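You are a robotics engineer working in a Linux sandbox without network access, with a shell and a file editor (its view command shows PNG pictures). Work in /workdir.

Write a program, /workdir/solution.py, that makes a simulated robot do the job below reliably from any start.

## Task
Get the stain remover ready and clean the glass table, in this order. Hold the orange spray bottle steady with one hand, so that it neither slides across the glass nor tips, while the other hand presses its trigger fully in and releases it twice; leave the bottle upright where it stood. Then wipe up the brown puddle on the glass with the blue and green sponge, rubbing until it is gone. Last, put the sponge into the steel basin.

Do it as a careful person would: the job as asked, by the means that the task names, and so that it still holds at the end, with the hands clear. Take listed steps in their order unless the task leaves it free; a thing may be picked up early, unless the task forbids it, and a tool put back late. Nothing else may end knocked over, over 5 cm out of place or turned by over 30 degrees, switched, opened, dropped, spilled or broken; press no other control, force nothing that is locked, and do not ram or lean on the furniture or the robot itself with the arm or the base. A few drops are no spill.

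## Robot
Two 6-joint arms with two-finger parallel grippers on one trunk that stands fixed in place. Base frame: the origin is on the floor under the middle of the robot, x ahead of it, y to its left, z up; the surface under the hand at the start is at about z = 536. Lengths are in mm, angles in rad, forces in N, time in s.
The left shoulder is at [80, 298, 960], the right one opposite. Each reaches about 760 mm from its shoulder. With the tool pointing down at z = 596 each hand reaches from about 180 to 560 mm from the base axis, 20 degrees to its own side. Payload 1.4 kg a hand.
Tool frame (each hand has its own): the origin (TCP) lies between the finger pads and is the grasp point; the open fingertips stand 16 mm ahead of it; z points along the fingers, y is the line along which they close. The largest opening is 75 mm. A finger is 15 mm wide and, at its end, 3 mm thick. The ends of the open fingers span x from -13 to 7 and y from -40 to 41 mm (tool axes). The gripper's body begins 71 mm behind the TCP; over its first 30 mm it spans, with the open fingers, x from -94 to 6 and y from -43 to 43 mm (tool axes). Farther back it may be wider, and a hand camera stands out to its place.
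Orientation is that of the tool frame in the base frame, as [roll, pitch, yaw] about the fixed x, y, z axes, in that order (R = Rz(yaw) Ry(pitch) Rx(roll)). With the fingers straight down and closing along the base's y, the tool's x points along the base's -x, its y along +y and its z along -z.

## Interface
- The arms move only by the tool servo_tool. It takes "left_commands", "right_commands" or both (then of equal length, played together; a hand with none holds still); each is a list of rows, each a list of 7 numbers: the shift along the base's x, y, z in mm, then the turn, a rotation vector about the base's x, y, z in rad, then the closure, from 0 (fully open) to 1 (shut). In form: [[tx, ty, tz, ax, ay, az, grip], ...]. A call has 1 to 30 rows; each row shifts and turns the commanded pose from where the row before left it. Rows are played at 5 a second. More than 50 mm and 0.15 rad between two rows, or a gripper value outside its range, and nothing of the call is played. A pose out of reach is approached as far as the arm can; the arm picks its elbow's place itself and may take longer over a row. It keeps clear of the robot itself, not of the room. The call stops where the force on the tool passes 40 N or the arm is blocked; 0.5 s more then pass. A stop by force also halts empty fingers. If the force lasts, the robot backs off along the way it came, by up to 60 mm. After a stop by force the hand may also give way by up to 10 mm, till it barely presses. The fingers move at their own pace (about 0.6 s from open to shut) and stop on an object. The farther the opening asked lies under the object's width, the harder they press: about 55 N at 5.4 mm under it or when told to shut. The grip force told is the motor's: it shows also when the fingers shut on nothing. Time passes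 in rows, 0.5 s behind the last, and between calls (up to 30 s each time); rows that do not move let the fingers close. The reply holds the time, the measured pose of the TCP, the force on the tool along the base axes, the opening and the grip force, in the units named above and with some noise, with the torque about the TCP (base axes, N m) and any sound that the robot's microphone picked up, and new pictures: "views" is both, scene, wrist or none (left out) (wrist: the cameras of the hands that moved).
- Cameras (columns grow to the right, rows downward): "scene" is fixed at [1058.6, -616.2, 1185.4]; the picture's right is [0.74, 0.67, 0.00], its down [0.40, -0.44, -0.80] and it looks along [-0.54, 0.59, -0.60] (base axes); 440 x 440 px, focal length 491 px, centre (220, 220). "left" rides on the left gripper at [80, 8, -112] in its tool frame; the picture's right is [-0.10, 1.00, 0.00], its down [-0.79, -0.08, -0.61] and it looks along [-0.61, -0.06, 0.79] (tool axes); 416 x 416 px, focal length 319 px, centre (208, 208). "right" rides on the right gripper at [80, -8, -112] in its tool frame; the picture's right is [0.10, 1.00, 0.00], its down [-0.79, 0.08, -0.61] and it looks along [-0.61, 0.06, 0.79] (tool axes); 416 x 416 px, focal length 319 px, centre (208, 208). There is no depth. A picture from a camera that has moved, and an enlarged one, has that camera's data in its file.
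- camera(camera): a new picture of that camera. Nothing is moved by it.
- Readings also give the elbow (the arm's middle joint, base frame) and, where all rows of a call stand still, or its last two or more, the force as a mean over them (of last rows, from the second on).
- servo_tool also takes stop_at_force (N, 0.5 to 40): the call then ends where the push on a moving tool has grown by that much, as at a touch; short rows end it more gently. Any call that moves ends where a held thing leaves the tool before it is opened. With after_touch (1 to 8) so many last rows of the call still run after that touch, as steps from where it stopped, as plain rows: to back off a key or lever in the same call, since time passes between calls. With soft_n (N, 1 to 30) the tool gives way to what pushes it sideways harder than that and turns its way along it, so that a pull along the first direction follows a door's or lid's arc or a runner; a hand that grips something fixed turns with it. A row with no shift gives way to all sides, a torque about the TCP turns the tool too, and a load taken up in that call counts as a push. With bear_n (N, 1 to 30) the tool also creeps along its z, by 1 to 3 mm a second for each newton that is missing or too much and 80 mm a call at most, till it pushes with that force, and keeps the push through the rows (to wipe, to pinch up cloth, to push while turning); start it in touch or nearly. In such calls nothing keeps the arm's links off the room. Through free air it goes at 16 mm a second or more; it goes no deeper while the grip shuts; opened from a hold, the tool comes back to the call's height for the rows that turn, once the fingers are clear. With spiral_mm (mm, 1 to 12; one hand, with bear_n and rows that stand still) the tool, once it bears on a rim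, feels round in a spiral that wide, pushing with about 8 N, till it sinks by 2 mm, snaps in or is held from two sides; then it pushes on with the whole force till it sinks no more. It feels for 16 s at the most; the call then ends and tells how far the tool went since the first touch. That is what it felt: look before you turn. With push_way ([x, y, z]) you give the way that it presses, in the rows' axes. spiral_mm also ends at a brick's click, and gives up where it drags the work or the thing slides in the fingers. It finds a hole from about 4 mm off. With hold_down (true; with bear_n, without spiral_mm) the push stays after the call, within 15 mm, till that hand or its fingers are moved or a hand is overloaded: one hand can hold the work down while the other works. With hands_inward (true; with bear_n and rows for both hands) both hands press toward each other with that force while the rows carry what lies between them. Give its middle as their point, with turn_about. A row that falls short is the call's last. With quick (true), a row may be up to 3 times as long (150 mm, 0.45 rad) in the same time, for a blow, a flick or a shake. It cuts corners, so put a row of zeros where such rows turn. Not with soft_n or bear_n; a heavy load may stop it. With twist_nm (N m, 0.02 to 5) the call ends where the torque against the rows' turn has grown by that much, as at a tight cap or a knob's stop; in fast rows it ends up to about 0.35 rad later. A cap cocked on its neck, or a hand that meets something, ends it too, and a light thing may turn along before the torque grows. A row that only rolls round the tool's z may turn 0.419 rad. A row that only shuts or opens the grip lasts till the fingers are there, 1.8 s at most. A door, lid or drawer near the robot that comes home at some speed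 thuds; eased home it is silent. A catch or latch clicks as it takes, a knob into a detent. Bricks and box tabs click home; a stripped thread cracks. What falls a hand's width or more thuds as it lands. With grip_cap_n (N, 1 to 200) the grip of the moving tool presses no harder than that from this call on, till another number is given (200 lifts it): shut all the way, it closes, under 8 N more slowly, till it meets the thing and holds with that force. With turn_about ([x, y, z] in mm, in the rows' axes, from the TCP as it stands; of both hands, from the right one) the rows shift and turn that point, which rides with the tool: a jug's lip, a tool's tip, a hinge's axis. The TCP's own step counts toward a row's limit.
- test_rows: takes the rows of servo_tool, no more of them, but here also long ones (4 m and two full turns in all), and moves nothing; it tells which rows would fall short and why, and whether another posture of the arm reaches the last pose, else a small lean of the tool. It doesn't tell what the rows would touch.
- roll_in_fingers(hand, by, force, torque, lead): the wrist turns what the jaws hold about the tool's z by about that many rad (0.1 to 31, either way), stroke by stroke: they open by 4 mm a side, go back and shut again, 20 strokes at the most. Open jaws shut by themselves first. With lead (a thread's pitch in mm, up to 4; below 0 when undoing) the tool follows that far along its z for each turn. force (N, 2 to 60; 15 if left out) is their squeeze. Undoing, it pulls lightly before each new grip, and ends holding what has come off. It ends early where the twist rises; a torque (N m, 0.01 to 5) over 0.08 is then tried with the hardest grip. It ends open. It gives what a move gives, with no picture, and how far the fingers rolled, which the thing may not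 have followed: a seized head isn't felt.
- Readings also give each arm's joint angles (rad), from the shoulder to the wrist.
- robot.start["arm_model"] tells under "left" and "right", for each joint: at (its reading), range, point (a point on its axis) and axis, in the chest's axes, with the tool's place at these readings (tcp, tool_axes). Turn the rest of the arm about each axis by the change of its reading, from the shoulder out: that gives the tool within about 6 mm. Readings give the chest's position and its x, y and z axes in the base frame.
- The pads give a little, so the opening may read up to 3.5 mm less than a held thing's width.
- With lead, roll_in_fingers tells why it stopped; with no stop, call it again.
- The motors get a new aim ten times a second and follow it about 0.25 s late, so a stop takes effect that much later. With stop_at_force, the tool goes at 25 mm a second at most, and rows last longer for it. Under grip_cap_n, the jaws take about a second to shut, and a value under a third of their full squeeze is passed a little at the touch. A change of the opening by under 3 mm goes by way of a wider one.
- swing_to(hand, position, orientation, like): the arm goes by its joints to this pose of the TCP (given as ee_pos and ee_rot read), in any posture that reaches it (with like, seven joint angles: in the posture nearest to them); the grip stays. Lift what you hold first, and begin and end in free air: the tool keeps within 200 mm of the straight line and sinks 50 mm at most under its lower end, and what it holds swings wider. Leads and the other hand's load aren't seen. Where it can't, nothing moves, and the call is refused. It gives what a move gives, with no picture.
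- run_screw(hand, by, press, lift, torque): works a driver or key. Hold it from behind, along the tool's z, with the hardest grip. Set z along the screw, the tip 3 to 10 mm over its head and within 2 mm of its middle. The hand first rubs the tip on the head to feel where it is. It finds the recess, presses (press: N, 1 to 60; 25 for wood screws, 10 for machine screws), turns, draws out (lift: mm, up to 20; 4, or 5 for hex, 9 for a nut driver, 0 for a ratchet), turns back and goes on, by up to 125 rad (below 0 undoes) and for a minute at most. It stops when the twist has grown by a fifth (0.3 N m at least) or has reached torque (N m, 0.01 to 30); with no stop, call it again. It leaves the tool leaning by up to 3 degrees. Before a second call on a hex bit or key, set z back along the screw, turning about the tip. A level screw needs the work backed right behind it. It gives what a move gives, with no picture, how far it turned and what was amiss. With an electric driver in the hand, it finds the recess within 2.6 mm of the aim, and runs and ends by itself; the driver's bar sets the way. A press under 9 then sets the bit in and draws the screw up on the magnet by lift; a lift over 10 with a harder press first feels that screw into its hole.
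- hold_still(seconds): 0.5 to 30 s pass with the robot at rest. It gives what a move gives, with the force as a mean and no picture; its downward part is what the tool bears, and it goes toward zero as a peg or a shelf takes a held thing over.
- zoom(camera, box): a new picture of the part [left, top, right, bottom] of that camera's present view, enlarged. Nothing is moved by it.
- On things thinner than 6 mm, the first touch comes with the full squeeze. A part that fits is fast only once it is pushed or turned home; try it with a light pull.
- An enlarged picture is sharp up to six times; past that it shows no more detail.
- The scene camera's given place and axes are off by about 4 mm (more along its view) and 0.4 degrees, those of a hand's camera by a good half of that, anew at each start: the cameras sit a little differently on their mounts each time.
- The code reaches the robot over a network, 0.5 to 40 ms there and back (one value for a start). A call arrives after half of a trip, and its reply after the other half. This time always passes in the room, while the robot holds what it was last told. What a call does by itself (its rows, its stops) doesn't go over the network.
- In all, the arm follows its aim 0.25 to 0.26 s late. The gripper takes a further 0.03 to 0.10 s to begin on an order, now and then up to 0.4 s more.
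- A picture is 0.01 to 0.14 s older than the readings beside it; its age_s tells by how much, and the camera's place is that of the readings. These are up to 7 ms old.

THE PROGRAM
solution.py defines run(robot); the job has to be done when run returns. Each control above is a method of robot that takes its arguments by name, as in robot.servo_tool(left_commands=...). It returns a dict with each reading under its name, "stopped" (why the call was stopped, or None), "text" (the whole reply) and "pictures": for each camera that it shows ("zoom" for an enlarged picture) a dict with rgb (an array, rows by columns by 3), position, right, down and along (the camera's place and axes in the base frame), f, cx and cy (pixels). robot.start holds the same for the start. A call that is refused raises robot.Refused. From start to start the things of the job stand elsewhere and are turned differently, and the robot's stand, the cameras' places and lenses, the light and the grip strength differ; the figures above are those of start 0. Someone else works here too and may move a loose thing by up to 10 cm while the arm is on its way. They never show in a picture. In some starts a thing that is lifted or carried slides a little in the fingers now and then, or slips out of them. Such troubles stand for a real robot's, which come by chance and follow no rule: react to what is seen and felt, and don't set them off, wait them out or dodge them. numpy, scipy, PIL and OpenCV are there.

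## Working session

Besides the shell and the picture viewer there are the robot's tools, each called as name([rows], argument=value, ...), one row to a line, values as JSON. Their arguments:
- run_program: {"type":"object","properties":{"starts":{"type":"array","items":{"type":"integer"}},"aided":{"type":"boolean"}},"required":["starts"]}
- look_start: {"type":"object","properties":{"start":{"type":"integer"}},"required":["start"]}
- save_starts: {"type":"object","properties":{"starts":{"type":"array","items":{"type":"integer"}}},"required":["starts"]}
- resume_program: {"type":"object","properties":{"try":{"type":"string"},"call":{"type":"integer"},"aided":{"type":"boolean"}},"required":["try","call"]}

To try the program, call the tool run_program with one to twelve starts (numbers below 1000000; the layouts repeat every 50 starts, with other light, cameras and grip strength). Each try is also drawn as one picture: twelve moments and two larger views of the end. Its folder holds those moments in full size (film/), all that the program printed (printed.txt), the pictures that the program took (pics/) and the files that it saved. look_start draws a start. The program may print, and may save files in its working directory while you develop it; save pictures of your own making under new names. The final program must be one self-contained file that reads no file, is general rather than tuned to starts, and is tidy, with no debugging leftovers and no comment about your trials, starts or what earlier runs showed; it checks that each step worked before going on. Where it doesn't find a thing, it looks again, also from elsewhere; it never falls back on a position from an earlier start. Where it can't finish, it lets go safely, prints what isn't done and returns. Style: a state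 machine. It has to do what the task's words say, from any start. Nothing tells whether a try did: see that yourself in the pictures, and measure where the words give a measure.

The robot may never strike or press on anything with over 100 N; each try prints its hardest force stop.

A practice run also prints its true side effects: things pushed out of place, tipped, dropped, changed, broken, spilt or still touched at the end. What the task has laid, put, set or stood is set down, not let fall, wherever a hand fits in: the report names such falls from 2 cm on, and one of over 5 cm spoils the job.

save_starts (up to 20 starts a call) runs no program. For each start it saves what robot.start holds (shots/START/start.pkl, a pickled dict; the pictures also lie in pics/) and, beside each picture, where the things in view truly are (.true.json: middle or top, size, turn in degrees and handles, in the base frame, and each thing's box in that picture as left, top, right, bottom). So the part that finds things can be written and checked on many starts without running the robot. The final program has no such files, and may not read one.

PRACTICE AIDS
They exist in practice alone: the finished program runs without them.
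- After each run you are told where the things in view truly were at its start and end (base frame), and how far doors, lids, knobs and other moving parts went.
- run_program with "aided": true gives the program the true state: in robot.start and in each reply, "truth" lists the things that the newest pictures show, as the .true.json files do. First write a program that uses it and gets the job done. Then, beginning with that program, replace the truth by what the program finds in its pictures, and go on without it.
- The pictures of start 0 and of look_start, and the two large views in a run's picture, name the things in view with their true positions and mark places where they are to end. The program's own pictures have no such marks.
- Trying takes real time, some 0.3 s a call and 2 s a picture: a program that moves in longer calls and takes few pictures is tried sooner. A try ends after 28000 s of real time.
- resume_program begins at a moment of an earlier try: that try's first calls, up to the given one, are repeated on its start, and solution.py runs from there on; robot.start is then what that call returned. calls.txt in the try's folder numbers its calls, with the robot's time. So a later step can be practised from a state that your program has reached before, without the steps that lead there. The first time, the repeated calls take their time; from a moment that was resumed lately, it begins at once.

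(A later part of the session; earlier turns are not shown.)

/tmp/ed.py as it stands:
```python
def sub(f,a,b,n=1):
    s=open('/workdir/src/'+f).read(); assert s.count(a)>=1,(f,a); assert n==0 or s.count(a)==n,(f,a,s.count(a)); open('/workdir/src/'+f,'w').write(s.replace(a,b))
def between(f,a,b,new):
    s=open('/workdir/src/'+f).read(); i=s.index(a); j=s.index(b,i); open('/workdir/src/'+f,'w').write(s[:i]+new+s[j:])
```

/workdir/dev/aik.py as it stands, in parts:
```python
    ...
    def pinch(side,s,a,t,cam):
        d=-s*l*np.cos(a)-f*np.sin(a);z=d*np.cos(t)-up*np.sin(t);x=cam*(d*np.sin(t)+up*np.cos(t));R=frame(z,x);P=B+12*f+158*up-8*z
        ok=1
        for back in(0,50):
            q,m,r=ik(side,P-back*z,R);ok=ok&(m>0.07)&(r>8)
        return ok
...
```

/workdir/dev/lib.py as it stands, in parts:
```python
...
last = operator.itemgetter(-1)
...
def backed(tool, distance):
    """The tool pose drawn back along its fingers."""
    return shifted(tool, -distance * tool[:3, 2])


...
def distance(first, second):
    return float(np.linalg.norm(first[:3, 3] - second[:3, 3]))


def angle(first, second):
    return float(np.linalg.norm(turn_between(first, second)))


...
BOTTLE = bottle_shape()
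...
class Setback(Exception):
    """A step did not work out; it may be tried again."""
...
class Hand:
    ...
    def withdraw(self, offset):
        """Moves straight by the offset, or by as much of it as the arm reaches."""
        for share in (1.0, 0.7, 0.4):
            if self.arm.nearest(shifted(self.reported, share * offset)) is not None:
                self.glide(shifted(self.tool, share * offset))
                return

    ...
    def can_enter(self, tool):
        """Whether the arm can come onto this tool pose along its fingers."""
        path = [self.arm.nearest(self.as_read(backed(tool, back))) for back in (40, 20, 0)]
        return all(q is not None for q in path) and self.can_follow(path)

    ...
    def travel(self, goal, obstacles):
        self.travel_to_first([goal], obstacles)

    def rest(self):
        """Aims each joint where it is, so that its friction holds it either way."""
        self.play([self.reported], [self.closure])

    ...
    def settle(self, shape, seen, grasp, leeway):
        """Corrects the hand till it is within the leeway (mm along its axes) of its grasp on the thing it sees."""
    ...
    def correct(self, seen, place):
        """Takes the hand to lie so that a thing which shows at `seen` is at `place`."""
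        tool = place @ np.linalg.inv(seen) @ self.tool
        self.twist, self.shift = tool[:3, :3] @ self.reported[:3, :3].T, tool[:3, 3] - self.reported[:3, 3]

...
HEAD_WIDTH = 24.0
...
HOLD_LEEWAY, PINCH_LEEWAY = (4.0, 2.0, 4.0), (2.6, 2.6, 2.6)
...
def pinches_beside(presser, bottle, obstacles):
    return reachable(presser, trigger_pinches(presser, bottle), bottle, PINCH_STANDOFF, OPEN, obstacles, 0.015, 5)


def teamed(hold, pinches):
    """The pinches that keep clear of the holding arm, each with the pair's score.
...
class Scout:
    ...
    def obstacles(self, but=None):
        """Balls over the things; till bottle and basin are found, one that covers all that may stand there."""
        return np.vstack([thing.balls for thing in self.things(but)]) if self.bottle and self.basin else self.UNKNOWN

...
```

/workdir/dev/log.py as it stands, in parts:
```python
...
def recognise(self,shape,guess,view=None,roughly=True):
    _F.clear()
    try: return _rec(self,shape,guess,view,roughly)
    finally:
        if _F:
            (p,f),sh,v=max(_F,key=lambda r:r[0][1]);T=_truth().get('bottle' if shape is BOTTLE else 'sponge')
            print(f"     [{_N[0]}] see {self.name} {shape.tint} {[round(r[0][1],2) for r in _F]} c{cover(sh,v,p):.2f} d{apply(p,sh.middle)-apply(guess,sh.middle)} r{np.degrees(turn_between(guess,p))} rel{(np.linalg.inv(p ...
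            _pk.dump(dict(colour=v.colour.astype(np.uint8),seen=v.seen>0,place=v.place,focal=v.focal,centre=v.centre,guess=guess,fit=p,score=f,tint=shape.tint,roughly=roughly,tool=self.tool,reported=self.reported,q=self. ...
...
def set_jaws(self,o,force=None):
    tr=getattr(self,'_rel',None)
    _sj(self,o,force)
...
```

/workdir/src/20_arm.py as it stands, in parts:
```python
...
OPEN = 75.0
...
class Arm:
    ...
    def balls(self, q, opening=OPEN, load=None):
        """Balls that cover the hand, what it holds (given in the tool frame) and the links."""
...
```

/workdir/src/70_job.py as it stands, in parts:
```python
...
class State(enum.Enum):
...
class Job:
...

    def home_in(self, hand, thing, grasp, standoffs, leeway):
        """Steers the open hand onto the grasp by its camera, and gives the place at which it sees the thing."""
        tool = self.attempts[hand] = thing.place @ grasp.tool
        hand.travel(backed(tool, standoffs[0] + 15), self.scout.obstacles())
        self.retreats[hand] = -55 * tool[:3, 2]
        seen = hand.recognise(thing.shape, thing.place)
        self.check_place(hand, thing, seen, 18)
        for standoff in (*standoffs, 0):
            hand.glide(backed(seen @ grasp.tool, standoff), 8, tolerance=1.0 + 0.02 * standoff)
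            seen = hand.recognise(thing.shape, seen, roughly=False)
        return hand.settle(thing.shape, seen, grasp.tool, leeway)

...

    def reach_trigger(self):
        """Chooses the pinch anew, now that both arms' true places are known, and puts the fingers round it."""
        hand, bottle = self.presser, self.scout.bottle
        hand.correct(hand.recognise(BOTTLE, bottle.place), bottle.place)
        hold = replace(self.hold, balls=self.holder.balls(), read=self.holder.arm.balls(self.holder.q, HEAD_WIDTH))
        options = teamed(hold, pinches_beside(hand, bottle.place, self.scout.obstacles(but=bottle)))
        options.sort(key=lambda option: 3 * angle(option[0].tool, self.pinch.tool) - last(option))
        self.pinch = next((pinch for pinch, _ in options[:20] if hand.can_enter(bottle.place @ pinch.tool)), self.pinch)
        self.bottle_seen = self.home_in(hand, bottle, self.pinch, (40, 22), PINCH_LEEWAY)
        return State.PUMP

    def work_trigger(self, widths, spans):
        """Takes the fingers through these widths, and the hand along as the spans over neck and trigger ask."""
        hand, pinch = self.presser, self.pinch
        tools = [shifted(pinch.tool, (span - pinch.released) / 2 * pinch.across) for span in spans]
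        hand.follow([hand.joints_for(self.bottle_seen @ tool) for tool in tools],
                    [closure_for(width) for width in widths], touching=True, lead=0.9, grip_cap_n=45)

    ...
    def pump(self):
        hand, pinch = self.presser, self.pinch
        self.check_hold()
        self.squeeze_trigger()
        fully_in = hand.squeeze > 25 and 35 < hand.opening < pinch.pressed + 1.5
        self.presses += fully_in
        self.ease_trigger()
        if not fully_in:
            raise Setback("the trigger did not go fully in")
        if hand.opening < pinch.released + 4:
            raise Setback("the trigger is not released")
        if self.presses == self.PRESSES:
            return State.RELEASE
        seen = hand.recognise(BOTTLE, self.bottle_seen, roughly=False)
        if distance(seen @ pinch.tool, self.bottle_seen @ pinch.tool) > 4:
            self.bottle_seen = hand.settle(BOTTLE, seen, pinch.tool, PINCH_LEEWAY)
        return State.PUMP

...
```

```bash
cd /workdir; for d in 052_start59 052_start63 052_start60 049_start122 045_start111 045_start105; do echo $d; grep -A12 -m1 "pump$" runs/$d/log.txt | cut -c1-150; grep "^     home" runs/$d/log.txt | sed -n 1,3p | cut -c1-150; done
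```

```text
052_start59
[75] t=70 pump
     trigger 41.1 50.4 58.4 47.1 20.0 [597.0, 39.0, 649.0]
     trigger 74.8 0.0 58.4 47.1 -0.0 [600.0, 36.0, 649.0]
     [81] see left orange [0.93] c0.93 d[ 2.6 -1.9 -1.3] r[-0.7 -0.2 -0.4] rel[ 13.5  -3.5 138.3] sh[ -8.3  -0.  -15.2] tw[ 4.5  4.1 -0.9]
    B[600.0, 36.0, 649.0] 54.0 1
[81] t=76 pump
     trigger 36.5 50.0 58.4 47.1 20.0 [600.0, 36.0, 649.0]
     trigger 74.6 0.0 58.4 47.1 -0.0 [604.0, 33.0, 649.0]
    B[604.0, 33.0, 649.0] 54.0 1
[86] t=83 release
     [93] see right orange [0.97, 0.96] c0.93 d[  7.9 -12.7  -0.7] r[-0.6  0.5 -1.5] rel[ 45.6  -5.7 249.8] sh[-26.3 -12.4   8.8] tw[ 1.6 -3.   0. ]
    bottle [582.6  32.5] err[-27.4  -5.1] 3d basin [ 478. -298.] err[11.  4.] 0d sponge [497.2 255.2] err[15.2  0.2] 0d B[605.0, 31.0, 648.0] 53.0 0
[98] t=103 survey
     home right [  8.8   0.  212.8] z [-0.77, -0.0, -0.64]  room0.56 gap62
     home left [ 10.2   0.7 139.9] z [-0.46, 0.87, -0.14] (-1,  8, 28,-10) m 6.8 room0.17 gap13
     home left [-4.  0. 21.] z [0.0, 0.0, -1.0]  room0.66 gap495
052_start63
[80] t=86 pump
     trigger 50.0 49.6 61.9 51.5 20.0 [525.0, -82.0, 648.0]
     trigger 74.9 0.0 61.9 51.5 -0.0 [526.0, -82.0, 648.0]
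     [86] see right orange [0.84] c0.74 d[1.1 0.7 0.5] r[0.1 0.  0.4] rel[ 16.1   7.9 146.4] sh[-4.  -1.4  1.8] tw[2.4 0.8 0.8]
    B[526.0, -82.0, 648.0] -33.0 0
[86] t=92 pump
     trigger 41.3 47.4 61.9 51.5 20.0 [527.0, -78.0, 649.0]
     trigger 75.2 0.1 61.9 51.5 -0.0 [527.0, -78.0, 649.0]
    B[527.0, -78.0, 649.0] -33.0 1
[91] t=98 release
     [98] see left orange [0.95, 0.95] c0.92 d[-0.   6.4  2.1] r[-0.2 -0.4  0.2] rel[ 25.4  -1.7 255.6] sh[-1.9  7.6 -2.7] tw[ 1.6 -0.6 -0.4]
    bottle [529.9 -83.2] err[-3.1 -1.7] 0d basin [ 676. -286.] err[1. 9.] 0d sponge [525.2 335.8] err[-4.8  6.8] 0d B[526.0, -77.0, 648.0] -33.0 0
[103] t=118 find_puddle
     home right [ 19.5   0.  215.5] z [-0.5, -0.0, -0.87]  room0.29 gap78
     home left [ -2.8   0.  212.1] z [-0.64, -0.0, -0.77]  room0.34 gap66
     home right [ 15.4   6.  148.7] z [-0.12, -0.97, -0.21] (-1, 12,  7,  0) m 4.7 room0.11 gap15
052_start60
[51] t=51 pump
     trigger 44.2 44.0 58.4 47.1 20.0 [458.0, 33.0, 649.0]
     trigger 74.4 0.0 58.4 47.1 -0.0 [459.0, 32.0, 649.0]
     [57] see left orange [0.9] c0.92 d[ 0.4 -0.6  0.4] r[ 0.4 -0.5  0.2] rel[ 11.3   2.  137.4] sh[-30.5  11.3   9.9] tw[-0.1  0.1 -5.2]
    B[459.0, 32.0, 649.0] -153.0 1
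[57] t=58 pump
     trigger 41.8 50.0 58.4 47.1 20.0 [460.0, 33.0, 649.0]
     trigger 74.5 0.0 58.4 47.1 -0.0 [460.0, 32.0, 649.0]
    B[460.0, 32.0, 649.0] -152.0 1
[62] t=64 release
     [69] see right orange [0.9, 0.91] c0.94 d[-2.6  8.2 -1.6] r[-0.8  1.6  0.3] rel[-57.1  -7.  248.6] sh[-34.8   4.5  -8.3] tw[-2.2  1.1  3.7]
    bottle [412.3  32.3] err[-41.4   3.2] 6d basin [ 608. -246.] err[-11.  -3.] 0d sponge [554.4 196.1] err[-5.6 -0.9] -0d B[461.0, 33.0, 648.0] -152.
[73] t=83 find_puddle
     home right [ -9.8   0.  211.5] z [0.77, 0.0, -0.64]  room0.92 gap91
     home left [ 10.2  -0.7 139.9] z [-0.46, -0.87, -0.14] (-1,  8, 28,-10) m 6.8 room0.16 gap19
     home left [ 6.3  0.  21.8] z [-0.64, 0.0, -0.77]  room0.69 gap468
049_start122
[47] t=56 pump
   ! call 49 stopped in row 4 (left hand): the held thing left the tool; the commanded pose is now the measured one
     trigger 37.4 40.6 58.4 47.1 None None
     trigger 74.4 0.0 58.4 47.1 None None
     [52] see left orange [0.97] c0.94 d[ 5.7 -2.4  0.7] r[-0.6 -0.5 -0.3] rel[ 12.9  -6.5 133.4] sh[ 4.1 17.4  0.1] tw[-0.1 -0.1 -1.8]
     [57] see left orange [0.96] c0.93 d[-0.6 -2.   0.1] r[ 0.1 -0.2 -0.4] rel[  7.5   0.  140.3] sh[ 4.1 17.4  0.1] tw[-0.1 -0.1 -1.8]
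     [61] see left orange [0.96] c0.93 d[-0.3 -0.8 -0.1] r[ 0.   0.  -0.3] rel[  8.6   1.4 141.1] sh[ 4.1 17.4  0.1] tw[-0.1 -0.1 -1.8]
[61] t=70 pump
     trigger 46.3 40.3 58.4 47.1 None None
     trigger 75.1 0.0 58.4 47.1 None None
[64] t=76 release
     [71] see right orange [0.93, 0.93] c0.88 d[ 6.8 -6.1  1.6] r[-0.1 -0.3 -1.7] rel[ 60.7  -4.6 249.8] sh[  9.5  -1.8 -12.4] tw[-2.5  1.5  1.9]
[76] t=97 find_puddle
     home right [ 20.2   0.  215. ] z [-0.64, -0.0, -0.77]  room0.30 gap61
     home left [ 10.2   0.7 139.9] z [-0.46, 0.87, -0.14] (-1,  8, 28,-10) m 6.8 room0.07 gap15
     home left [-4.  0. 21.] z [0.0, 0.0, -1.0]  room0.62 gap396
045_start111
[45] t=62 pump
     trigger 52.7 40.7 62.1 52.9 None None
     trigger 75.0 0.0 62.1 52.9 None None
     [49] see left orange [0.86] c0.80 d[ 2.1 -2.2  0.3] r[-0.1 -0.1 -0.6] rel[ 15.7  -0.4 167.7] sh[9.8 4.3 0.5] tw[-0.6  2.9  1.2]
     [53] see left orange [0.84] c0.80 d[-0.6  0.2 -1. ] r[0.1 0.  0. ] rel[ 15.    1.2 162. ] sh[9.8 4.3 0.5] tw[-0.6  2.9  1.2]
[53] t=70 pump
     trigger 49.2 38.0 62.1 52.9 None None
     trigger 74.7 0.0 62.1 52.9 None None
[56] t=76 release
     [63] see right orange [0.95, 0.95] c0.94 d[ 0.6 -0.7  1.4] r[ 0.2  0.  -0.5] rel[ 42.2   1.6 255.8] sh[  8.9 -16.9 -11.1] tw[-3.1  3.8  0.6]
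[67] t=92 find_puddle
    stains 6760 [376.2 116.9 536. ]
[69] t=92 pick
     home right [  8.2   0.  213.5] z [-0.64, -0.0, -0.77]  room0.41 gap59
     home left [ 14.7   1.7 161.6] z [-0.23, 0.93, -0.28] (+1, 16, 14, -0) m 7.5 room0.18 gap28
     home left [ 3.1  0.  21.6] z [0.17, 0.0, -0.98]  room0.69 gap381
045_start105
[53] t=66 pump
     trigger 48.5 40.6 62.1 52.3 None None
     trigger 74.4 0.0 62.1 52.3 None None
     [57] see left orange [0.88] c0.82 d[ 4.  -1.7  0.8] r[ 0.3 -0.4  0. ] rel[ 18.5   3.9 147. ] sh[14.1 12.  -4.8] tw[ 5.2 -1.1 -0.2]
     [60] see left orange [0.88] c0.79 d[ 0.4 -0.1  0. ] r[-0.1 -0.2 -0.2] rel[ 16.1   0.9 151.3] sh[14.1 12.  -4.8] tw[ 5.2 -1.1 -0.2]
[60] t=73 pump
     trigger 49.1 42.4 62.1 52.3 None None
     trigger 74.8 0.1 62.1 52.3 None None
[63] t=78 release
     [70] see right orange [0.93, 0.93] c0.93 d[7.5 2.7 2.2] r[ 0.1 -0.   0.2] rel[ 36.7   4.  266.1] sh[  2.6 -11.5  -6.9] tw[-0.5  3.  -0.8]
[75] t=106 find_puddle
    stains 6612 [412.4 151.  536. ]
[77] t=106 pick
     home right [  7.5   0.  214. ] z [-0.5, -0.0, -0.87]  room0.25 gap66
     home left [ 15.8   0.4 151. ] z [-0.36, -0.93, 0.0] (-1,  0, 21, -0) m 6.9 room0.18 gap28
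     home left [ 4.8  0.  22. ] z [-0.17, 0.0, -0.98]  room0.26 gap435
```

```bash
cd /workdir; cat dev/pumplog.py dev/pumpsum.py; grep -n "^[4-9][0-9] " runs/054_start60/moves.txt | sed -n '/^[0-9]*:8[2-9] /p;/^[0-9]*:9[0-9] /p' | cut -c1-300
```

```text
_B0=[]
def _st(self):
    for c in ('scene',self.presser.name):
        self.rig.call('camera',camera=c)
    b=_T['small spray bottle'];t=_T['small spray bottle trigger']
    return np.array([self.holder.reported[:3,3],self.presser.reported[:3,3],b['centre'],t['centre']]),b
def work_trigger(self,widths,spans):
    R=self.scout.bottle.place[:3,:3];a,_=_st(self);o=self.presser.opening;q0=self.holder.q;p0=self.presser.q
    _wt(self,widths,spans)
    b,B=_st(self);d=(b-a)@R;p=self.pinch
    want=(self.bottle_seen@shifted(p.tool,(spans[-1]-p.released)/2*p.across)-self.presser.tool)[:3,3]@-R
    if not _B0: _B0.append(a[2])
    F=lambda h:np.array(self.rig.reading[h.name+'_contact_force'])@R
    print(f" PUMP {'in ' if widths[-1]<40 else 'out'} off{want} holder{d[0]} bottle{((b[2]-_B0[0])@R)[:2]} tilt{B['tilt']} trig{_T['small spray bottle trigger'].get('now')} open{self.presser.opening} ({p.released:.0f},{p.pressed:.0f}) Fp{F(self.presser)}")
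Job.work_trigger=work_trigger
def find_puddle(self):
    print(' find_puddle');return State.DONE
Job.find_puddle=find_puddle
import glob,re,sys,numpy as np
M=[]
for f in sorted(glob.glob(f'/workdir/runs/{sys.argv[1]}*/log.txt')):
    t=open(f).read();P=re.findall(r'PUMP (\w+) +off\[([^\]]*)\] holder\[([^\]]*)\] bottle\[([^\]]*)\] tilt(\S+) trig(\S+)',t)
    if not P: print(f,'none');continue
    B=np.array([p[3].split() for p in P],float);M.append(np.linalg.norm(B,axis=1).max())
    print(f.split('/')[3][9:].ljust(4),'bottle',' '.join('%4.1f,%4.1f'%tuple(b) for b in B),'| off',' '.join('%4.1f,%4.1f,%4.1f'%tuple(map(float,p[1].split())) for p in P),'tilt',max(p[4] for p in P),'trig',min(float(p[5]) for p in P if p[0]=='in'),t.count('Setback') or '')
print('max excursion mean %.1f max %.1f'%(np.mean(M),max(M)))
29:82 left 2 sum [ 1.3 -1.2  9.3] [-0.5 -0.4 -0.6] from [465.1  36.6 677.9] pos [464.1, 35.8, 681.5] rot [-3.089, 1.366, 2.1] q [0.363, 1.302, 0.0, 2.035, -1.496, 0.859, -0.169] F [1.8, -1.9, -6.3] 75.1 0.0 
30:83 left 1 sum [ 0.5 -3.2  1.4] [-0.2 -0.4 -0.2] from [466.1  35.6 686.9] pos [462.9, 34.3, 681.6] rot [-3.089, 1.367, 2.096] q [0.368, 1.302, 0.0, 2.033, -1.496, 0.857, -0.169] F [0.3, -0.7, -2.7] 75.1 0.0 
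31:84 left 1 sum [3.7 1.6 1. ] [-0.1 -0.2  0.3] from [466.3  32.3 688.1] pos [466.8, 34.3, 684.2] rot [-3.11, 1.373, 2.077] q [0.363, 1.299, 0.0, 2.026, -1.491, 0.857, -0.169] F [0.2, -0.7, -2.9] 75.1 0.1 
32:85 left 1 sum [-10.6   1.7 -12. ] [ 0.7  1.7 -0.1] from [471.   33.8 689.8] pos [464.2, 34.5, 682.8] rot [-3.107, 1.37, 2.078] q [0.365, 1.3, 0.0, 2.035, -1.496, 0.857, -0.171] F [1.4, -0.5, 3.2] 75.1 0.1 
33:87 left 3 sum [0. 0. 0.] [0. 0. 0.] from [459.9  35.5 677.5] pos [463.3, 35.4, 681.5] rot [-3.091, 1.368, 2.096] q [0.365, 1.304, 0.0, 2.035, -1.497, 0.857, -0.169] F [1.0, -0.4, 1.5] 67.8 0.0 
34:88 left 7 sum [ 0.9 -5.2  9.5] [-0.2 -0.8 -0.3] from [459.9  35.5 677.5] pos [458.1, 32.0, 680.5] rot [-2.899, 1.352, 2.286] q [0.375, 1.297, 0.0, 2.042, -1.487, 0.862, -0.133] F [1.9, -0.1, 0.0] 48.1 43.4 
35:90 left 10 sum [ 4.9  5.8 -6.9] [-0.  -0.4  0.1] from [460.8  30.3 687. ] pos [464.8, 36.4, 680.4] rot [-3.066, 1.365, 2.117] q [0.36, 1.304, 0.0, 2.026, -1.484, 0.848, -0.169] F [-1.2, 0.6, 2.9] 74.7 0.0 
36:93 left 3 sum [0. 0. 0.] [0. 0. 0.] from [465.7  36.1 680.1] pos [465.1, 36.8, 680.5] rot [-3.08, 1.365, 2.103] q [0.358, 1.304, 0.0, 2.026, -1.484, 0.846, -0.173] F [-0.1, 0.0, 1.4] 68.0 0.0 
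37:94 left 7 sum [-4.7 -5.8  7. ] [ 0.1  0.1 -0.1] from [465.7  36.1 680.1] pos [451.1, 36.4, 675.9] rot [-2.948, 1.337, 2.218] q [0.367, 1.297, 0.0, 2.061, -1.477, 0.84, -0.166] F [-1.5, 0.1, -1.5] 33.0 0.1 stopped in row 7 (left hand): the held thing left the tool; the commanded pose is now the me
38:95 left 1 sum [ 9.9 -6.  11.2] [-0.3 -3.   0.7] from [451.1  36.4 675.9] pos [452.3, 33.1, 676.7] rot [-2.993, 1.34, 2.178] q [0.379, 1.295, 0.0, 2.059, -1.48, 0.857, -0.168] F [-3.8, 1.1, -2.4] 30.4 0.5 
39:97 left 10 sum [ 4.4  5.6 -7. ] [-0.3  0.3  0.2] from [461.   30.4 687.1] pos [451.2, 25.3, 680.7] rot [-2.985, 1.37, 2.134] q [0.379, 1.307, 0.0, 2.03, -1.487, 0.801, -0.164] F [-2.8, 0.8, 3.3] 74.8 0.0 
```

```bash
cd /workdir; PYTHONPATH=/tmp python3 - <<'E'
from ed import sub, between
between('70_job.py','    def reach_trigger(self):','    def work_trigger(','''    def choose_pinch(self):
        """The best pinch for the arms as they truly lie, which the pressing hand's camera tells anew."""
        hand, bottle = self.presser, self.scout.bottle
        hand.correct(hand.recognise(BOTTLE, bottle.place), bottle.place)
        hold = replace(self.hold, balls=self.holder.balls(), read=self.holder.arm.balls(self.holder.q, HEAD_WIDTH))
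        options = teamed(hold, pinches_beside(hand, bottle.place, self.scout.obstacles(but=bottle)))
        options.sort(key=lambda option: 3 * angle(option[0].tool, self.pinch.tool) - last(option))
        return next((pinch for pinch, _ in options[:20] if hand.can_enter(bottle.place @ pinch.tool)), self.pinch)

    def reach_trigger(self):
        """Puts the fingers round trigger and neck. The wrist's play differs by posture, so it chooses twice."""
        hand, bottle = self.presser, self.scout.bottle
        self.pinch = self.choose_pinch()
        self.come_before(hand, bottle.place @ self.pinch.tool)
        self.pinch = self.choose_pinch()
        self.bottle_seen = self.home_in(hand, bottle, self.pinch, (40, 22), PINCH_LEEWAY)
        return State.PUMP

''')
sub('70_job.py','''    def home_in(self, hand, thing, grasp, standoffs, leeway):
        """Steers the open hand onto the grasp by its camera, and gives the place at which it sees the thing."""
        tool = self.attempts[hand] = thing.place @ grasp.tool
        hand.travel(backed(tool, standoffs[0] + 15), self.scout.obstacles())
''','''    def come_before(self, hand, tool):
        self.attempts[hand] = tool
        hand.travel(backed(tool, 55), self.scout.obstacles())

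    def home_in(self, hand, thing, grasp, standoffs, leeway):
        """Steers the open hand onto the grasp by its camera, and gives the place at which it sees the thing."""
        tool = thing.place @ grasp.tool
        self.come_before(hand, tool)
''')
sub('70_job.py','''        seen = hand.recognise(BOTTLE, self.bottle_seen, roughly=False)
        if distance(seen @ pinch.tool, self.bottle_seen @ pinch.tool) > 4:
            self.bottle_seen = hand.settle(BOTTLE, seen, pinch.tool, PINCH_LEEWAY)
''','''        seen = hand.recognise(BOTTLE, self.bottle_seen, roughly=False)
        self.bottle_seen = hand.settle(BOTTLE, seen, pinch.tool, PINCH_LEEWAY)
''')
E
grep -n "home_in(" src/70*; ./build.sh src/[0-9]* dev/log.py dev/pumplog.py; for r in 044 046 047 048; do python3 dev/pumpsum.py $r | cut -c1-200; done
```

```text
95:    def home_in(self, hand, thing, grasp, standoffs, leeway):
187:        hand.correct(self.home_in(hand, bottle, self.hold.grasp, (40,), HOLD_LEEWAY), bottle.place)
212:        self.bottle_seen = self.home_in(hand, bottle, self.pinch, (40, 22), PINCH_LEEWAY)
294:        seen = self.home_in(hand, sponge, grasp, (35,), SPONGE_LEEWAY)
/workdir/runs/044_start21/log.txt none
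/workdir/runs/044_start22/log.txt none
/workdir/runs/044_start6/log.txt none
/workdir/runs/046_start101/log.txt none
/workdir/runs/046_start102/log.txt none
/workdir/runs/046_start105/log.txt none
/workdir/runs/046_start21/log.txt none
/workdir/runs/046_start22/log.txt none
/workdir/runs/046_start25/log.txt none
0    bottle  1.0,-0.0 -1.8, 3.1 -0.8, 4.0 -2.7, 6.1 | off  1.9,-0.0,-0.7  1.2, 1.5,-0.0  1.7, 0.2, 0.5  1.5,-0.1, 1.7 tilt 0 trig 20.0 
101  bottle  0.7,-0.7 -2.9,-2.8 -3.6,-2.1 -6.4,-4.9 | off  0.2,-0.1,-1.5  0.4,-1.1, 0.7 -0.7, 0.2,-2.0 -2.7, 0.9,-3.8 tilt 1 trig 20.0 
102  bottle  0.9, 1.1  0.9, 2.1  0.8, 3.1  1.7, 4.1 | off  2.5,-0.9,-0.2  0.3, 0.9,-1.2  2.7, 0.1,-1.9  0.9, 1.0,-0.1 tilt 1 trig 20.0 
105  bottle  1.4, 0.2 -2.7,-1.7  0.2,-1.4 -3.3,-2.5 | off -0.8, 1.7,-1.9  1.1,-0.4,-1.5 -0.8, 1.9,-2.8 -0.1, 1.0, 0.1 tilt 1 trig 20.0 
111  bottle  2.2,-0.0  0.5, 3.6  3.2, 2.6  1.4, 4.0 | off  0.4, 0.6,-1.3  1.8, 0.1,-2.1  1.7,-0.2,-1.2  1.9,-0.6,-1.5 tilt 1 trig 20.0 
21   bottle -0.5, 0.9 -2.2,-0.1 -1.4, 0.4 -3.1,-0.6 | off  2.3, 1.8, 1.0 -1.4, 0.4,-0.8  1.5, 1.1,-0.8 -0.4, 0.6,-0.9 tilt 1 trig 20.0 
22   bottle -2.8, 0.6 -3.6, 0.1 -2.2,-0.2 -4.7, 1.7 | off -2.6,-1.9,-1.0 -1.3,-1.9,-2.4 -1.0,-3.1,-3.5 -0.3,-1.4,-1.8 tilt 1 trig 20.0 
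25   bottle  0.1,-1.4  0.1,-1.4  0.2,-2.8  0.9,-2.1 | off  0.0,-1.0,-1.4 -1.0,-2.2,-1.6 -0.0,-2.4,-1.6  0.3,-1.4,-1.5 tilt 0 trig 20.0 
max excursion mean 4.8 max 8.1
0    bottle  1.0,-0.1  0.1, 2.0  0.2, 3.0 -0.8, 4.0 | off  2.0,-0.2, 0.6  0.0, 0.8, 0.3  1.1, 0.3,-0.1  0.4, 0.7, 0.6 tilt 1 trig 20.0 
101  bottle  2.8,-0.0 -1.4,-1.4 -1.4,-1.4 -2.1,-3.5 | off  2.6,-1.4, 0.8 -1.0, 0.7,-1.6 -0.7, 0.4,-2.0 -2.4, 0.3,-1.1 tilt 0 trig 20.0 
102  bottle -0.1, 1.0 -0.1, 2.0 -1.2, 2.9 -1.3, 3.9 | off  2.2, 0.5, 1.2 -0.3, 1.1,-2.9  1.5, 0.8,-2.8 -1.1, 1.1,-3.5 tilt 1 trig 20.0 
105  bottle  0.0, 0.0 -1.9,-2.3 -0.5,-2.2 -1.7,-3.7 | off -1.2, 1.3,-0.8 -0.4, 0.7,-0.9  0.0, 2.0,-4.3  0.5, 1.6,-5.6 tilt 1 trig 20.0 
111  bottle  2.7,-0.9  1.4, 1.8  3.2, 2.6  0.9, 2.7 | off -0.2,-0.6,-2.7  0.9,-0.6,-3.8  1.1, 0.3,-3.2  2.4,-0.8,-2.7 tilt 0 trig 20.0 
22   bottle  0.0, 0.0 -1.9, 1.1 -1.4, 0.3 -2.5, 2.0 | off -0.1,-1.9,-1.6 -0.4,-0.8,-0.2 -1.1,-2.5,-0.8 -1.1,-0.9, 0.1 tilt 1 trig 20.0 
max excursion mean 3.9 max 4.1
numpy/_core/fromnumeric.py:3860: RuntimeWarning: Mean of empty slice.
  return _methods._mean(a, axis=axis, dtype=dtype,
numpy/_core/_methods.py:144: RuntimeWarning: invalid value encountered in scalar divide
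  ret = ret.dtype.type(ret / rcount)
Traceback (most recent call last):
  File "/workdir/dev/pumpsum.py", line 8, in <module>
    print('max excursion mean %.1f max %.1f'%(np.mean(M),max(M)))
                                                         ~~~^^^
ValueError: max() iterable argument is empty
numpy/_core/fromnumeric.py:3860: RuntimeWarning: Mean of empty slice.
  return _methods._mean(a, axis=axis, dtype=dtype,
numpy/_core/_methods.py:144: RuntimeWarning: invalid value encountered in scalar divide
  ret = ret.dtype.type(ret / rcount)
Traceback (most recent call last):
  File "/workdir/dev/pumpsum.py", line 8, in <module>
    print('max excursion mean %.1f max %.1f'%(np.mean(M),max(M)))
                                                         ~~~^^^
ValueError: max() iterable argument is empty
```

```bash
cd /workdir; PYTHONPATH=/tmp python3 - <<'E'
from ed import sub, between
sub('70_job.py','''        fully_in = hand.squeeze > 25 and 35 < hand.opening < pinch.pressed + 1.5
''','''        if hand.opening < 35:
            hand.rest()
            hand.withdraw(self.retreats.pop(hand))
            hand.set_jaws(OPEN)
            raise Setback("the fingers have slipped past the trigger")
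        fully_in = hand.squeeze > 25 and hand.opening < pinch.pressed + 1.5
''')
E
./build.sh src/[0-9]* dev/log.py dev/pumplog.py
```

```text
(no output)
```

run_program(starts=[60,63,59,122,105,112,120,62,101,118,111,104], aided=true)

```text
start 60: the program ran to its end; ended at 96 s after 98 calls; force stops 0; side effects: sponge was laid on the spill, not wiped over it; picture: runs/055_start60/film.png
truly, at the start (base frame, mm): small spray bottle middle [459.0, 33.0, 648.0], turned -138.0 degrees; small spray bottle trigger middle [482.0, 53.0, 716.0], turned to -0.0 degrees (shut 0.0, open 20.0); sponge middle [560.0, 197.0, 552.0]; steel basin middle [619.0, -243.0, 575.0], turned 119.0 degrees
truly, at the end (base frame, mm): small spray bottle middle [465.0, 28.0, 648.0], turned -139.0 degrees; small spray bottle trigger middle [488.0, 48.0, 716.0], turned to -0.0 degrees (shut 0.0, open 20.0); sponge middle [560.0, 197.0, 552.0]; steel basin middle [619.0, -243.0, 575.0], turned 119.0 degrees
truly, parts that move: small spray bottle trigger turns from 0 (shut) to 20 (open) degrees: -0 at the start, -0 to 20 on the way, -0 at the end
Not done: the puddle is not gone; the sponge is not in the basin.

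start 63: the program ran to its end; ended at 96 s after 99 calls; force stops 0; side effects: sponge was laid on the spill, not wiped over it; picture: runs/055_start63/film.png
truly, at the start (base frame, mm): small spray bottle middle [525.0, -83.0, 648.0], turned -33.0 degrees; small spray bottle trigger middle [499.0, -66.0, 716.0], turned to -0.0 degrees (shut 0.0, open 20.0); sponge middle [530.0, 329.0, 552.0]; steel basin middle [675.0, -295.0, 575.0], turned 59.0 degrees
truly, at the end (base frame, mm): small spray bottle middle [526.0, -82.0, 648.0], turned -35.0 degrees; small spray bottle trigger middle [501.0, -65.0, 716.0], turned to -0.0 degrees (shut 0.0, open 20.0); sponge middle [530.0, 329.0, 552.0]; steel basin middle [675.0, -295.0, 575.0], turned 59.0 degrees
truly, parts that move: small spray bottle trigger turns from 0 (shut) to 20 (open) degrees: -0 at the start, -0 to 20 on the way, -0 at the end
Not done: the puddle is not gone; the sponge is not in the basin.

start 59: the program ran to its end; ended at 103 s after 108 calls; force stops 0; side effects: sponge was laid on the spill, not wiped over it; picture: runs/055_start59/film.png
truly, at the start (base frame, mm): small spray bottle middle [597.0, 39.0, 648.0], turned 55.0 degrees; small spray bottle trigger middle [579.0, 14.0, 716.0], turned to -0.0 degrees (shut 0.0, open 20.0); sponge middle [482.0, 255.0, 552.0]; steel basin middle [467.0, -302.0, 575.0], turned -13.0 degrees
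truly, at the end (base frame, mm): small spray bottle middle [599.0, 35.0, 648.0], turned 54.0 degrees; small spray bottle trigger middle [581.0, 10.0, 716.0], turned to -0.0 degrees (shut 0.0, open 20.0); sponge middle [482.0, 255.0, 552.0]; steel basin middle [467.0, -302.0, 575.0], turned -13.0 degrees
truly, parts that move: small spray bottle trigger turns from 0 (shut) to 20 (open) degrees: -0 at the start, -0 to 20 on the way, -0 at the end
Not done: the puddle is not gone; the sponge is not in the basin.

start 122: the program ran to its end; ended at 89 s after 91 calls; force stops 0; side effects: sponge was laid on the spill, not wiped over it; picture: runs/055_start122/film.png
truly, at the start (base frame, mm): small spray bottle middle [562.0, 96.0, 648.0], turned 57.0 degrees; small spray bottle trigger middle [545.0, 71.0, 716.0], turned to -0.0 degrees (shut 0.0, open 20.0); sponge middle [455.0, 253.0, 552.0]; steel basin middle [535.0, -278.0, 575.0], turned 144.0 degrees
truly, at the end (base frame, mm): small spray bottle middle [561.0, 97.0, 648.0], turned 56.0 degrees; small spray bottle trigger middle [544.0, 72.0, 716.0], turned to -0.0 degrees (shut 0.0, open 20.0); sponge middle [455.0, 253.0, 552.0]; steel basin middle [535.0, -278.0, 575.0], turned 144.0 degrees
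truly, parts that move: small spray bottle trigger turns from 0 (shut) to 20 (open) degrees: -0 at the start, -0 to 20 on the way, -0 at the end
Not done: the puddle is not gone; the sponge is not in the basin.

start 105: the program ran to its end; ended at 98 s after 86 calls; force stops 0; side effects: sponge was laid on the spill, not wiped over it; picture: runs/055_start105/film.png
truly, at the start (base frame, mm): small spray bottle middle [508.0, -33.0, 648.0], turned -51.0 degrees; small spray bottle trigger middle [489.0, -9.0, 716.0], turned to -0.0 degrees (shut 0.0, open 20.0); sponge middle [537.0, 186.0, 552.0]; steel basin middle [678.0, -243.0, 575.0], turned 69.0 degrees
truly, at the end (base frame, mm): small spray bottle middle [513.0, -32.0, 648.0], turned -50.0 degrees; small spray bottle trigger middle [493.0, -8.0, 716.0], turned to -0.0 degrees (shut 0.0, open 20.0); sponge middle [537.0, 186.0, 552.0]; steel basin middle [678.0, -243.0, 575.0], turned 69.0 degrees
truly, parts that move: small spray bottle trigger turns from 0 (shut) to 20 (open) degrees: -0 at the start, -0 to 20 on the way, -0 at the end
Not done: the puddle is not gone; the sponge is not in the basin.

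start 112: the program ran to its end; ended at 98 s after 96 calls; force stops 0; side effects: sponge was laid on the spill, not wiped over it; picture: runs/055_start112/film.png
truly, at the start (base frame, mm): small spray bottle middle [538.0, 40.0, 648.0], turned -111.0 degrees; small spray bottle trigger middle [548.0, 69.0, 716.0], turned to -0.0 degrees (shut 0.0, open 20.0); sponge middle [544.0, 285.0, 552.0]; steel basin middle [622.0, -297.0, 575.0], turned 121.0 degrees
truly, at the end (base frame, mm): small spray bottle middle [537.0, 41.0, 648.0], turned -110.0 degrees; small spray bottle trigger middle [548.0, 70.0, 716.0], turned to -0.0 degrees (shut 0.0, open 20.0); sponge middle [544.0, 285.0, 552.0]; steel basin middle [622.0, -297.0, 575.0], turned 121.0 degrees
truly, parts that move: small spray bottle trigger turns from 0 (shut) to 20 (open) degrees: -0 at the start, -0 to 20 on the way, -0 at the end
Not done: the puddle is not gone; the sponge is not in the basin.

start 120: the program ran to its end; ended at 96 s after 93 calls; force stops 0; side effects: sponge was laid on the spill, not wiped over it; picture: runs/055_start120/film.png
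truly, at the start (base frame, mm): small spray bottle middle [591.0, 164.0, 648.0], turned 77.0 degrees; small spray bottle trigger middle [584.0, 134.0, 716.0], turned to -0.0 degrees (shut 0.0, open 20.0); sponge middle [547.0, 409.0, 552.0]; steel basin middle [518.0, -265.0, 575.0], turned 160.0 degrees
truly, at the end (base frame, mm): small spray bottle middle [588.0, 161.0, 648.0], turned 77.0 degrees; small spray bottle trigger middle [582.0, 131.0, 716.0], turned to -0.0 degrees (shut 0.0, open 20.0); sponge middle [547.0, 409.0, 552.0]; steel basin middle [518.0, -265.0, 575.0], turned 160.0 degrees
truly, parts that move: small spray bottle trigger turns from 0 (shut) to 20 (open) degrees: -0 at the start, -0 to 20 on the way, -0 at the end
Not done: the puddle is not gone; the sponge is not in the basin.

start 62: the program ran to its end; ended at 96 s after 91 calls; force stops 0; side effects: sponge was laid on the spill, not wiped over it; picture: runs/055_start62/film.png
truly, at the start (base frame, mm): small spray bottle middle [538.0, 40.0, 648.0], turned -111.0 degrees; small spray bottle trigger middle [548.0, 69.0, 716.0], turned to -0.0 degrees (shut 0.0, open 20.0); sponge middle [544.0, 285.0, 552.0]; steel basin middle [622.0, -297.0, 575.0], turned 121.0 degrees
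truly, at the end (base frame, mm): small spray bottle middle [534.0, 41.0, 648.0], turned -110.0 degrees; small spray bottle trigger middle [545.0, 70.0, 716.0], turned to -0.0 degrees (shut 0.0, open 20.0); sponge middle [544.0, 285.0, 552.0]; steel basin middle [622.0, -297.0, 575.0], turned 121.0 degrees
truly, parts that move: small spray bottle trigger turns from 0 (shut) to 20 (open) degrees: -0 at the start, -0 to 20 on the way, -0 at the end
Not done: the puddle is not gone; the sponge is not in the basin.

start 101: the program ran to its end; ended at 106 s after 100 calls; force stops 0; side effects: sponge was laid on the spill, not wiped over it; picture: runs/055_start101/film.png
truly, at the start (base frame, mm): small spray bottle middle [434.0, -18.0, 648.0], turned 135.0 degrees; small spray bottle trigger middle [456.0, -40.0, 716.0], turned to -0.0 degrees (shut 0.0, open 20.0); sponge middle [524.0, 149.0, 552.0]; steel basin middle [487.0, -317.0, 575.0], turned -162.0 degrees
truly, at the end (base frame, mm): small spray bottle middle [428.0, -17.0, 648.0], turned 136.0 degrees; small spray bottle trigger middle [449.0, -39.0, 716.0], turned to -0.0 degrees (shut 0.0, open 20.0); sponge middle [524.0, 149.0, 552.0]; steel basin middle [487.0, -317.0, 575.0], turned -162.0 degrees
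truly, parts that move: small spray bottle trigger turns from 0 (shut) to 20 (open) degrees: -0 at the start, -0 to 20 on the way, -0 at the end
Not done: the puddle is not gone; the sponge is not in the basin.

start 118: the program ran to its end; ended at 102 s after 95 calls; force stops 0; side effects: sponge was laid on the spill, not wiped over it; picture: runs/055_start118/film.png
truly, at the start (base frame, mm): small spray bottle middle [444.0, -39.0, 648.0], turned 78.0 degrees; small spray bottle trigger middle [438.0, -69.0, 716.0], turned to -0.0 degrees (shut 0.0, open 20.0); sponge middle [508.0, 146.0, 552.0]; steel basin middle [494.0, -320.0, 575.0], turned 72.0 degrees
truly, at the end (base frame, mm): small spray bottle middle [438.0, -40.0, 648.0], turned 77.0 degrees; small spray bottle trigger middle [431.0, -70.0, 716.0], turned to -0.0 degrees (shut 0.0, open 20.0); sponge middle [508.0, 146.0, 552.0]; steel basin middle [494.0, -320.0, 575.0], turned 72.0 degrees
truly, parts that move: small spray bottle trigger turns from 0 (shut) to 20 (open) degrees: -0 at the start, -0 to 20 on the way, -0 at the end
Not done: the puddle is not gone; the sponge is not in the basin.

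start 111: the program ran to its end; ended at 95 s after 89 calls; force stops 0; side effects: sponge was laid on the spill, not wiped over it; picture: runs/055_start111/film.png
truly, at the start (base frame, mm): small spray bottle middle [489.0, 36.0, 648.0], turned -26.0 degrees; small spray bottle trigger middle [462.0, 49.0, 716.0], turned to -0.0 degrees (shut 0.0, open 20.0); sponge middle [404.0, 296.0, 552.0]; steel basin middle [526.0, -327.0, 575.0], turned -136.0 degrees
truly, at the end (base frame, mm): small spray bottle middle [487.0, 32.0, 648.0], turned -26.0 degrees; small spray bottle trigger middle [459.0, 46.0, 716.0], turned to -0.0 degrees (shut 0.0, open 20.0); sponge middle [404.0, 296.0, 552.0]; steel basin middle [526.0, -327.0, 575.0], turned -136.0 degrees
truly, parts that move: small spray bottle trigger turns from 0 (shut) to 20 (open) degrees: -0 at the start, -0 to 20 on the way, -0 at the end
Not done: the puddle is not gone; the sponge is not in the basin.

start 104: the program ran to its end; ended at 97 s after 92 calls; force stops 0; side effects: sponge was laid on the spill, not wiped over it; picture: runs/055_start104/film.png
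truly, at the start (base frame, mm): small spray bottle middle [534.0, -51.0, 648.0], turned 15.0 degrees; small spray bottle trigger middle [505.0, -59.0, 716.0], turned to -0.0 degrees (shut 0.0, open 20.0); sponge middle [492.0, 289.0, 552.0]; steel basin middle [508.0, -353.0, 575.0], turned -135.0 degrees
truly, at the end (base frame, mm): small spray bottle middle [533.0, -52.0, 648.0], turned 15.0 degrees; small spray bottle trigger middle [503.0, -60.0, 716.0], turned to -0.0 degrees (shut 0.0, open 20.0); sponge middle [492.0, 289.0, 552.0]; steel basin middle [508.0, -353.0, 575.0], turned -135.0 degrees
truly, parts that move: small spray bottle trigger turns from 0 (shut) to 20 (open) degrees: -0 at the start, -0 to 20 on the way, -0 at the end
Not done: the puddle is not gone; the sponge is not in the basin.
```

```bash
cd /workdir; python3 dev/pumpsum.py 055 | cut -c1-200; for d in runs/055*; do echo $d $(grep "^     home" $d/log.txt | sed -n 2p | sed 's/.*\] (/(/') $(grep "PUMP in" $d/log.txt | sed 's/.*open//;s/Fp.*//') $(grep "miss" $d/log.txt | sed -n 2p); done
```

```text
101  bottle  0.0, 0.0 -3.6,-2.1 -0.7,-2.1 -4.3,-2.8 | off  1.0, 0.4,-1.7  0.1,-0.1, 0.0  2.3,-0.3, 0.6 -1.1, 0.9,-1.8 tilt 1 trig 20.0 
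104  bottle  0.0, 0.0  1.2, 0.7  1.9,-0.5  1.2, 0.7 | off -0.7,-1.1,-1.1 -0.7, 0.8, 1.1  0.1,-0.7,-1.3 -0.5,-0.4,-1.5 tilt 0 trig 20.0 
105  bottle  1.4, 0.1 -0.5,-2.2  0.1,-1.4 -2.5,-3.1 | off  0.1, 1.1,-1.0 -0.0,-0.0,-1.7  0.3, 1.5,-1.1  1.1, 1.0,-1.9 tilt 1 trig 20.0 
111  bottle  1.8,-1.4  0.5, 1.3  2.7, 1.3  0.9, 2.7 | off  0.3,-0.0,-1.0 -1.2,-0.7, 2.4  0.1,-1.3,-2.4  0.3,-0.4,-2.9 tilt 0 trig 20.0 
112  bottle  1.2, 2.6  0.6, 1.3  1.2, 2.6  0.0, 0.0 | off -0.3, 1.8,-2.8  0.2, 1.0,-1.8 -0.7, 0.4,-0.4  0.7,-1.9, 0.7 tilt 0 trig 20.0 
118  bottle  1.2,-0.8  1.4,-1.7  2.8,-3.5  1.8,-3.7 | off  0.3,-0.7,-2.2  0.5, 1.7,-2.0  0.8,-1.0,-1.2  2.4, 1.3,-0.8 tilt 0 trig 20.0 
120  bottle  0.0, 0.0 -0.8,-1.2  0.2,-1.0  0.2,-1.0 | off -0.3,-0.8,-2.6  0.5,-0.4,-0.5 -1.1,-2.2,-4.0  1.8,-1.9,-3.2 tilt 2 trig 20.0 
122  bottle -0.3,-1.4 -0.3,-1.4  0.3,-2.2 -1.1,-2.0 | off -0.9,-1.1,-2.5  1.2,-0.6,-2.6 -0.7,-0.1,-1.3  0.8,-0.6,-1.4 tilt 0 trig 20.0 
59   bottle  0.8, 0.6  0.2, 1.4  0.8, 0.6  1.0, 2.0 | off -0.5,-0.3,-3.1  0.9,-0.2,-3.1 -3.0,-1.4,-3.3  0.3,-1.1,-3.6 tilt 0 trig 20.0 
60   bottle  0.1,-1.4  0.2,-4.2  0.9,-4.9  0.3,-7.1 | off  0.7, 4.3,-6.2  2.1, 3.3,-5.6  0.3, 4.5,-7.7 -1.8, 5.0,-7.4 tilt 0 trig 20.0 
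62   bottle  0.2, 2.2 -1.3, 0.6  0.8, 3.5 -0.7, 1.9 | off -0.9, 1.9,-1.2  0.8,-0.5,-0.3 -2.1, 2.9,-1.4 -0.3, 0.6,-0.4 tilt 1 trig 20.0 
63   bottle -0.8,-0.5 -1.9, 1.1 -0.8,-0.5 -1.4, 0.3 | off -2.9,-1.4, 0.9 -2.1, 0.1,-0.6 -1.3, 0.3,-2.5  1.2, 1.2,-2.4 tilt 1 trig 20.0 
max excursion mean 3.4 max 7.1
runs/055_start101 (+1, 24,-14, -0) m 4.9 room0.33 gap21 46.9 (61,50) 48.4 (61,50) miss [ 0.7 -0. 0.5] [ 0.3 -0. 0. ]
runs/055_start104 (-1, 8, 7, -0) m 5.1 room0.11 gap20 51.0 (63,52) 51.2 (63,52) miss [-0.5 -0.1 0.2] [ 0.1 0.1 -0.1]
runs/055_start105 (-1, 0, 21, -0) m 6.9 room0.20 gap26 49.0 (62,52) 47.7 (62,52) miss [ 0.1 -0.7 0.1] [ 0.1 0.3 -0.3]
runs/055_start111 (+1, 16, 14, -0) m 7.5 room0.16 gap27 49.5 (62,53) 48.8 (62,53) miss [-0.8 0.8 -0. ] [0.2 0.3 0.2]
runs/055_start112 (-1, 12, 21,-10) m 5.8 room0.18 gap15 45.2 (61,49) 46.2 (61,49) miss [ 1.1 -0.9 0.3] [ 0.1 -0.2 -0.4]
runs/055_start118 (+1, 24,-14, -0) m 4.9 room0.15 gap19 46.4 (61,50) 47.1 (61,50) miss [-1. 0.2 0.4] [-0.6 0.7 0.7]
runs/055_start120 (-1, 12, 0, 10) m 3.4 room0.12 gap8 52.9 (65,54) 50.7 (65,54) miss [-0.1 0.4 0.6] [-0.1 -0.5 -0.1]
runs/055_start122 (-1, 8, 21,-10) m 7.0 room0.03 gap14 46.9 (61,49) 48.1 (61,49) miss [ 1.2 0.5 -0.7] [-0.2 0.1 0.4]
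runs/055_start59 (-1, 8, 21,-10) m 7.0 room0.10 gap12 46.6 (61,49) 46.8 (61,49) miss [ 2. -0.1 -0.6] [-0. 0.4 0.3]
runs/055_start60 (-1, 12, 28,-10) m 5.1 room0.11 gap17 36.0 (59,47) 35.6 (59,47) miss [-0.3 -0.3 -0. ] [-0. 0.3 -0.1]
runs/055_start62 (-1, 12, 21,-10) m 5.8 room0.13 gap14 45.5 (61,49) 45.4 (61,49) miss [ 1. 0.3 -0. ] [-0.2 0.1 0. ]
runs/055_start63 (-1, 4, 28,-10) m 7.5 room0.22 gap18 46.5 (59,48) 45.5 (59,48) miss [-1.3 -0.3 1.5] [-0.1 0. -0.1]
```

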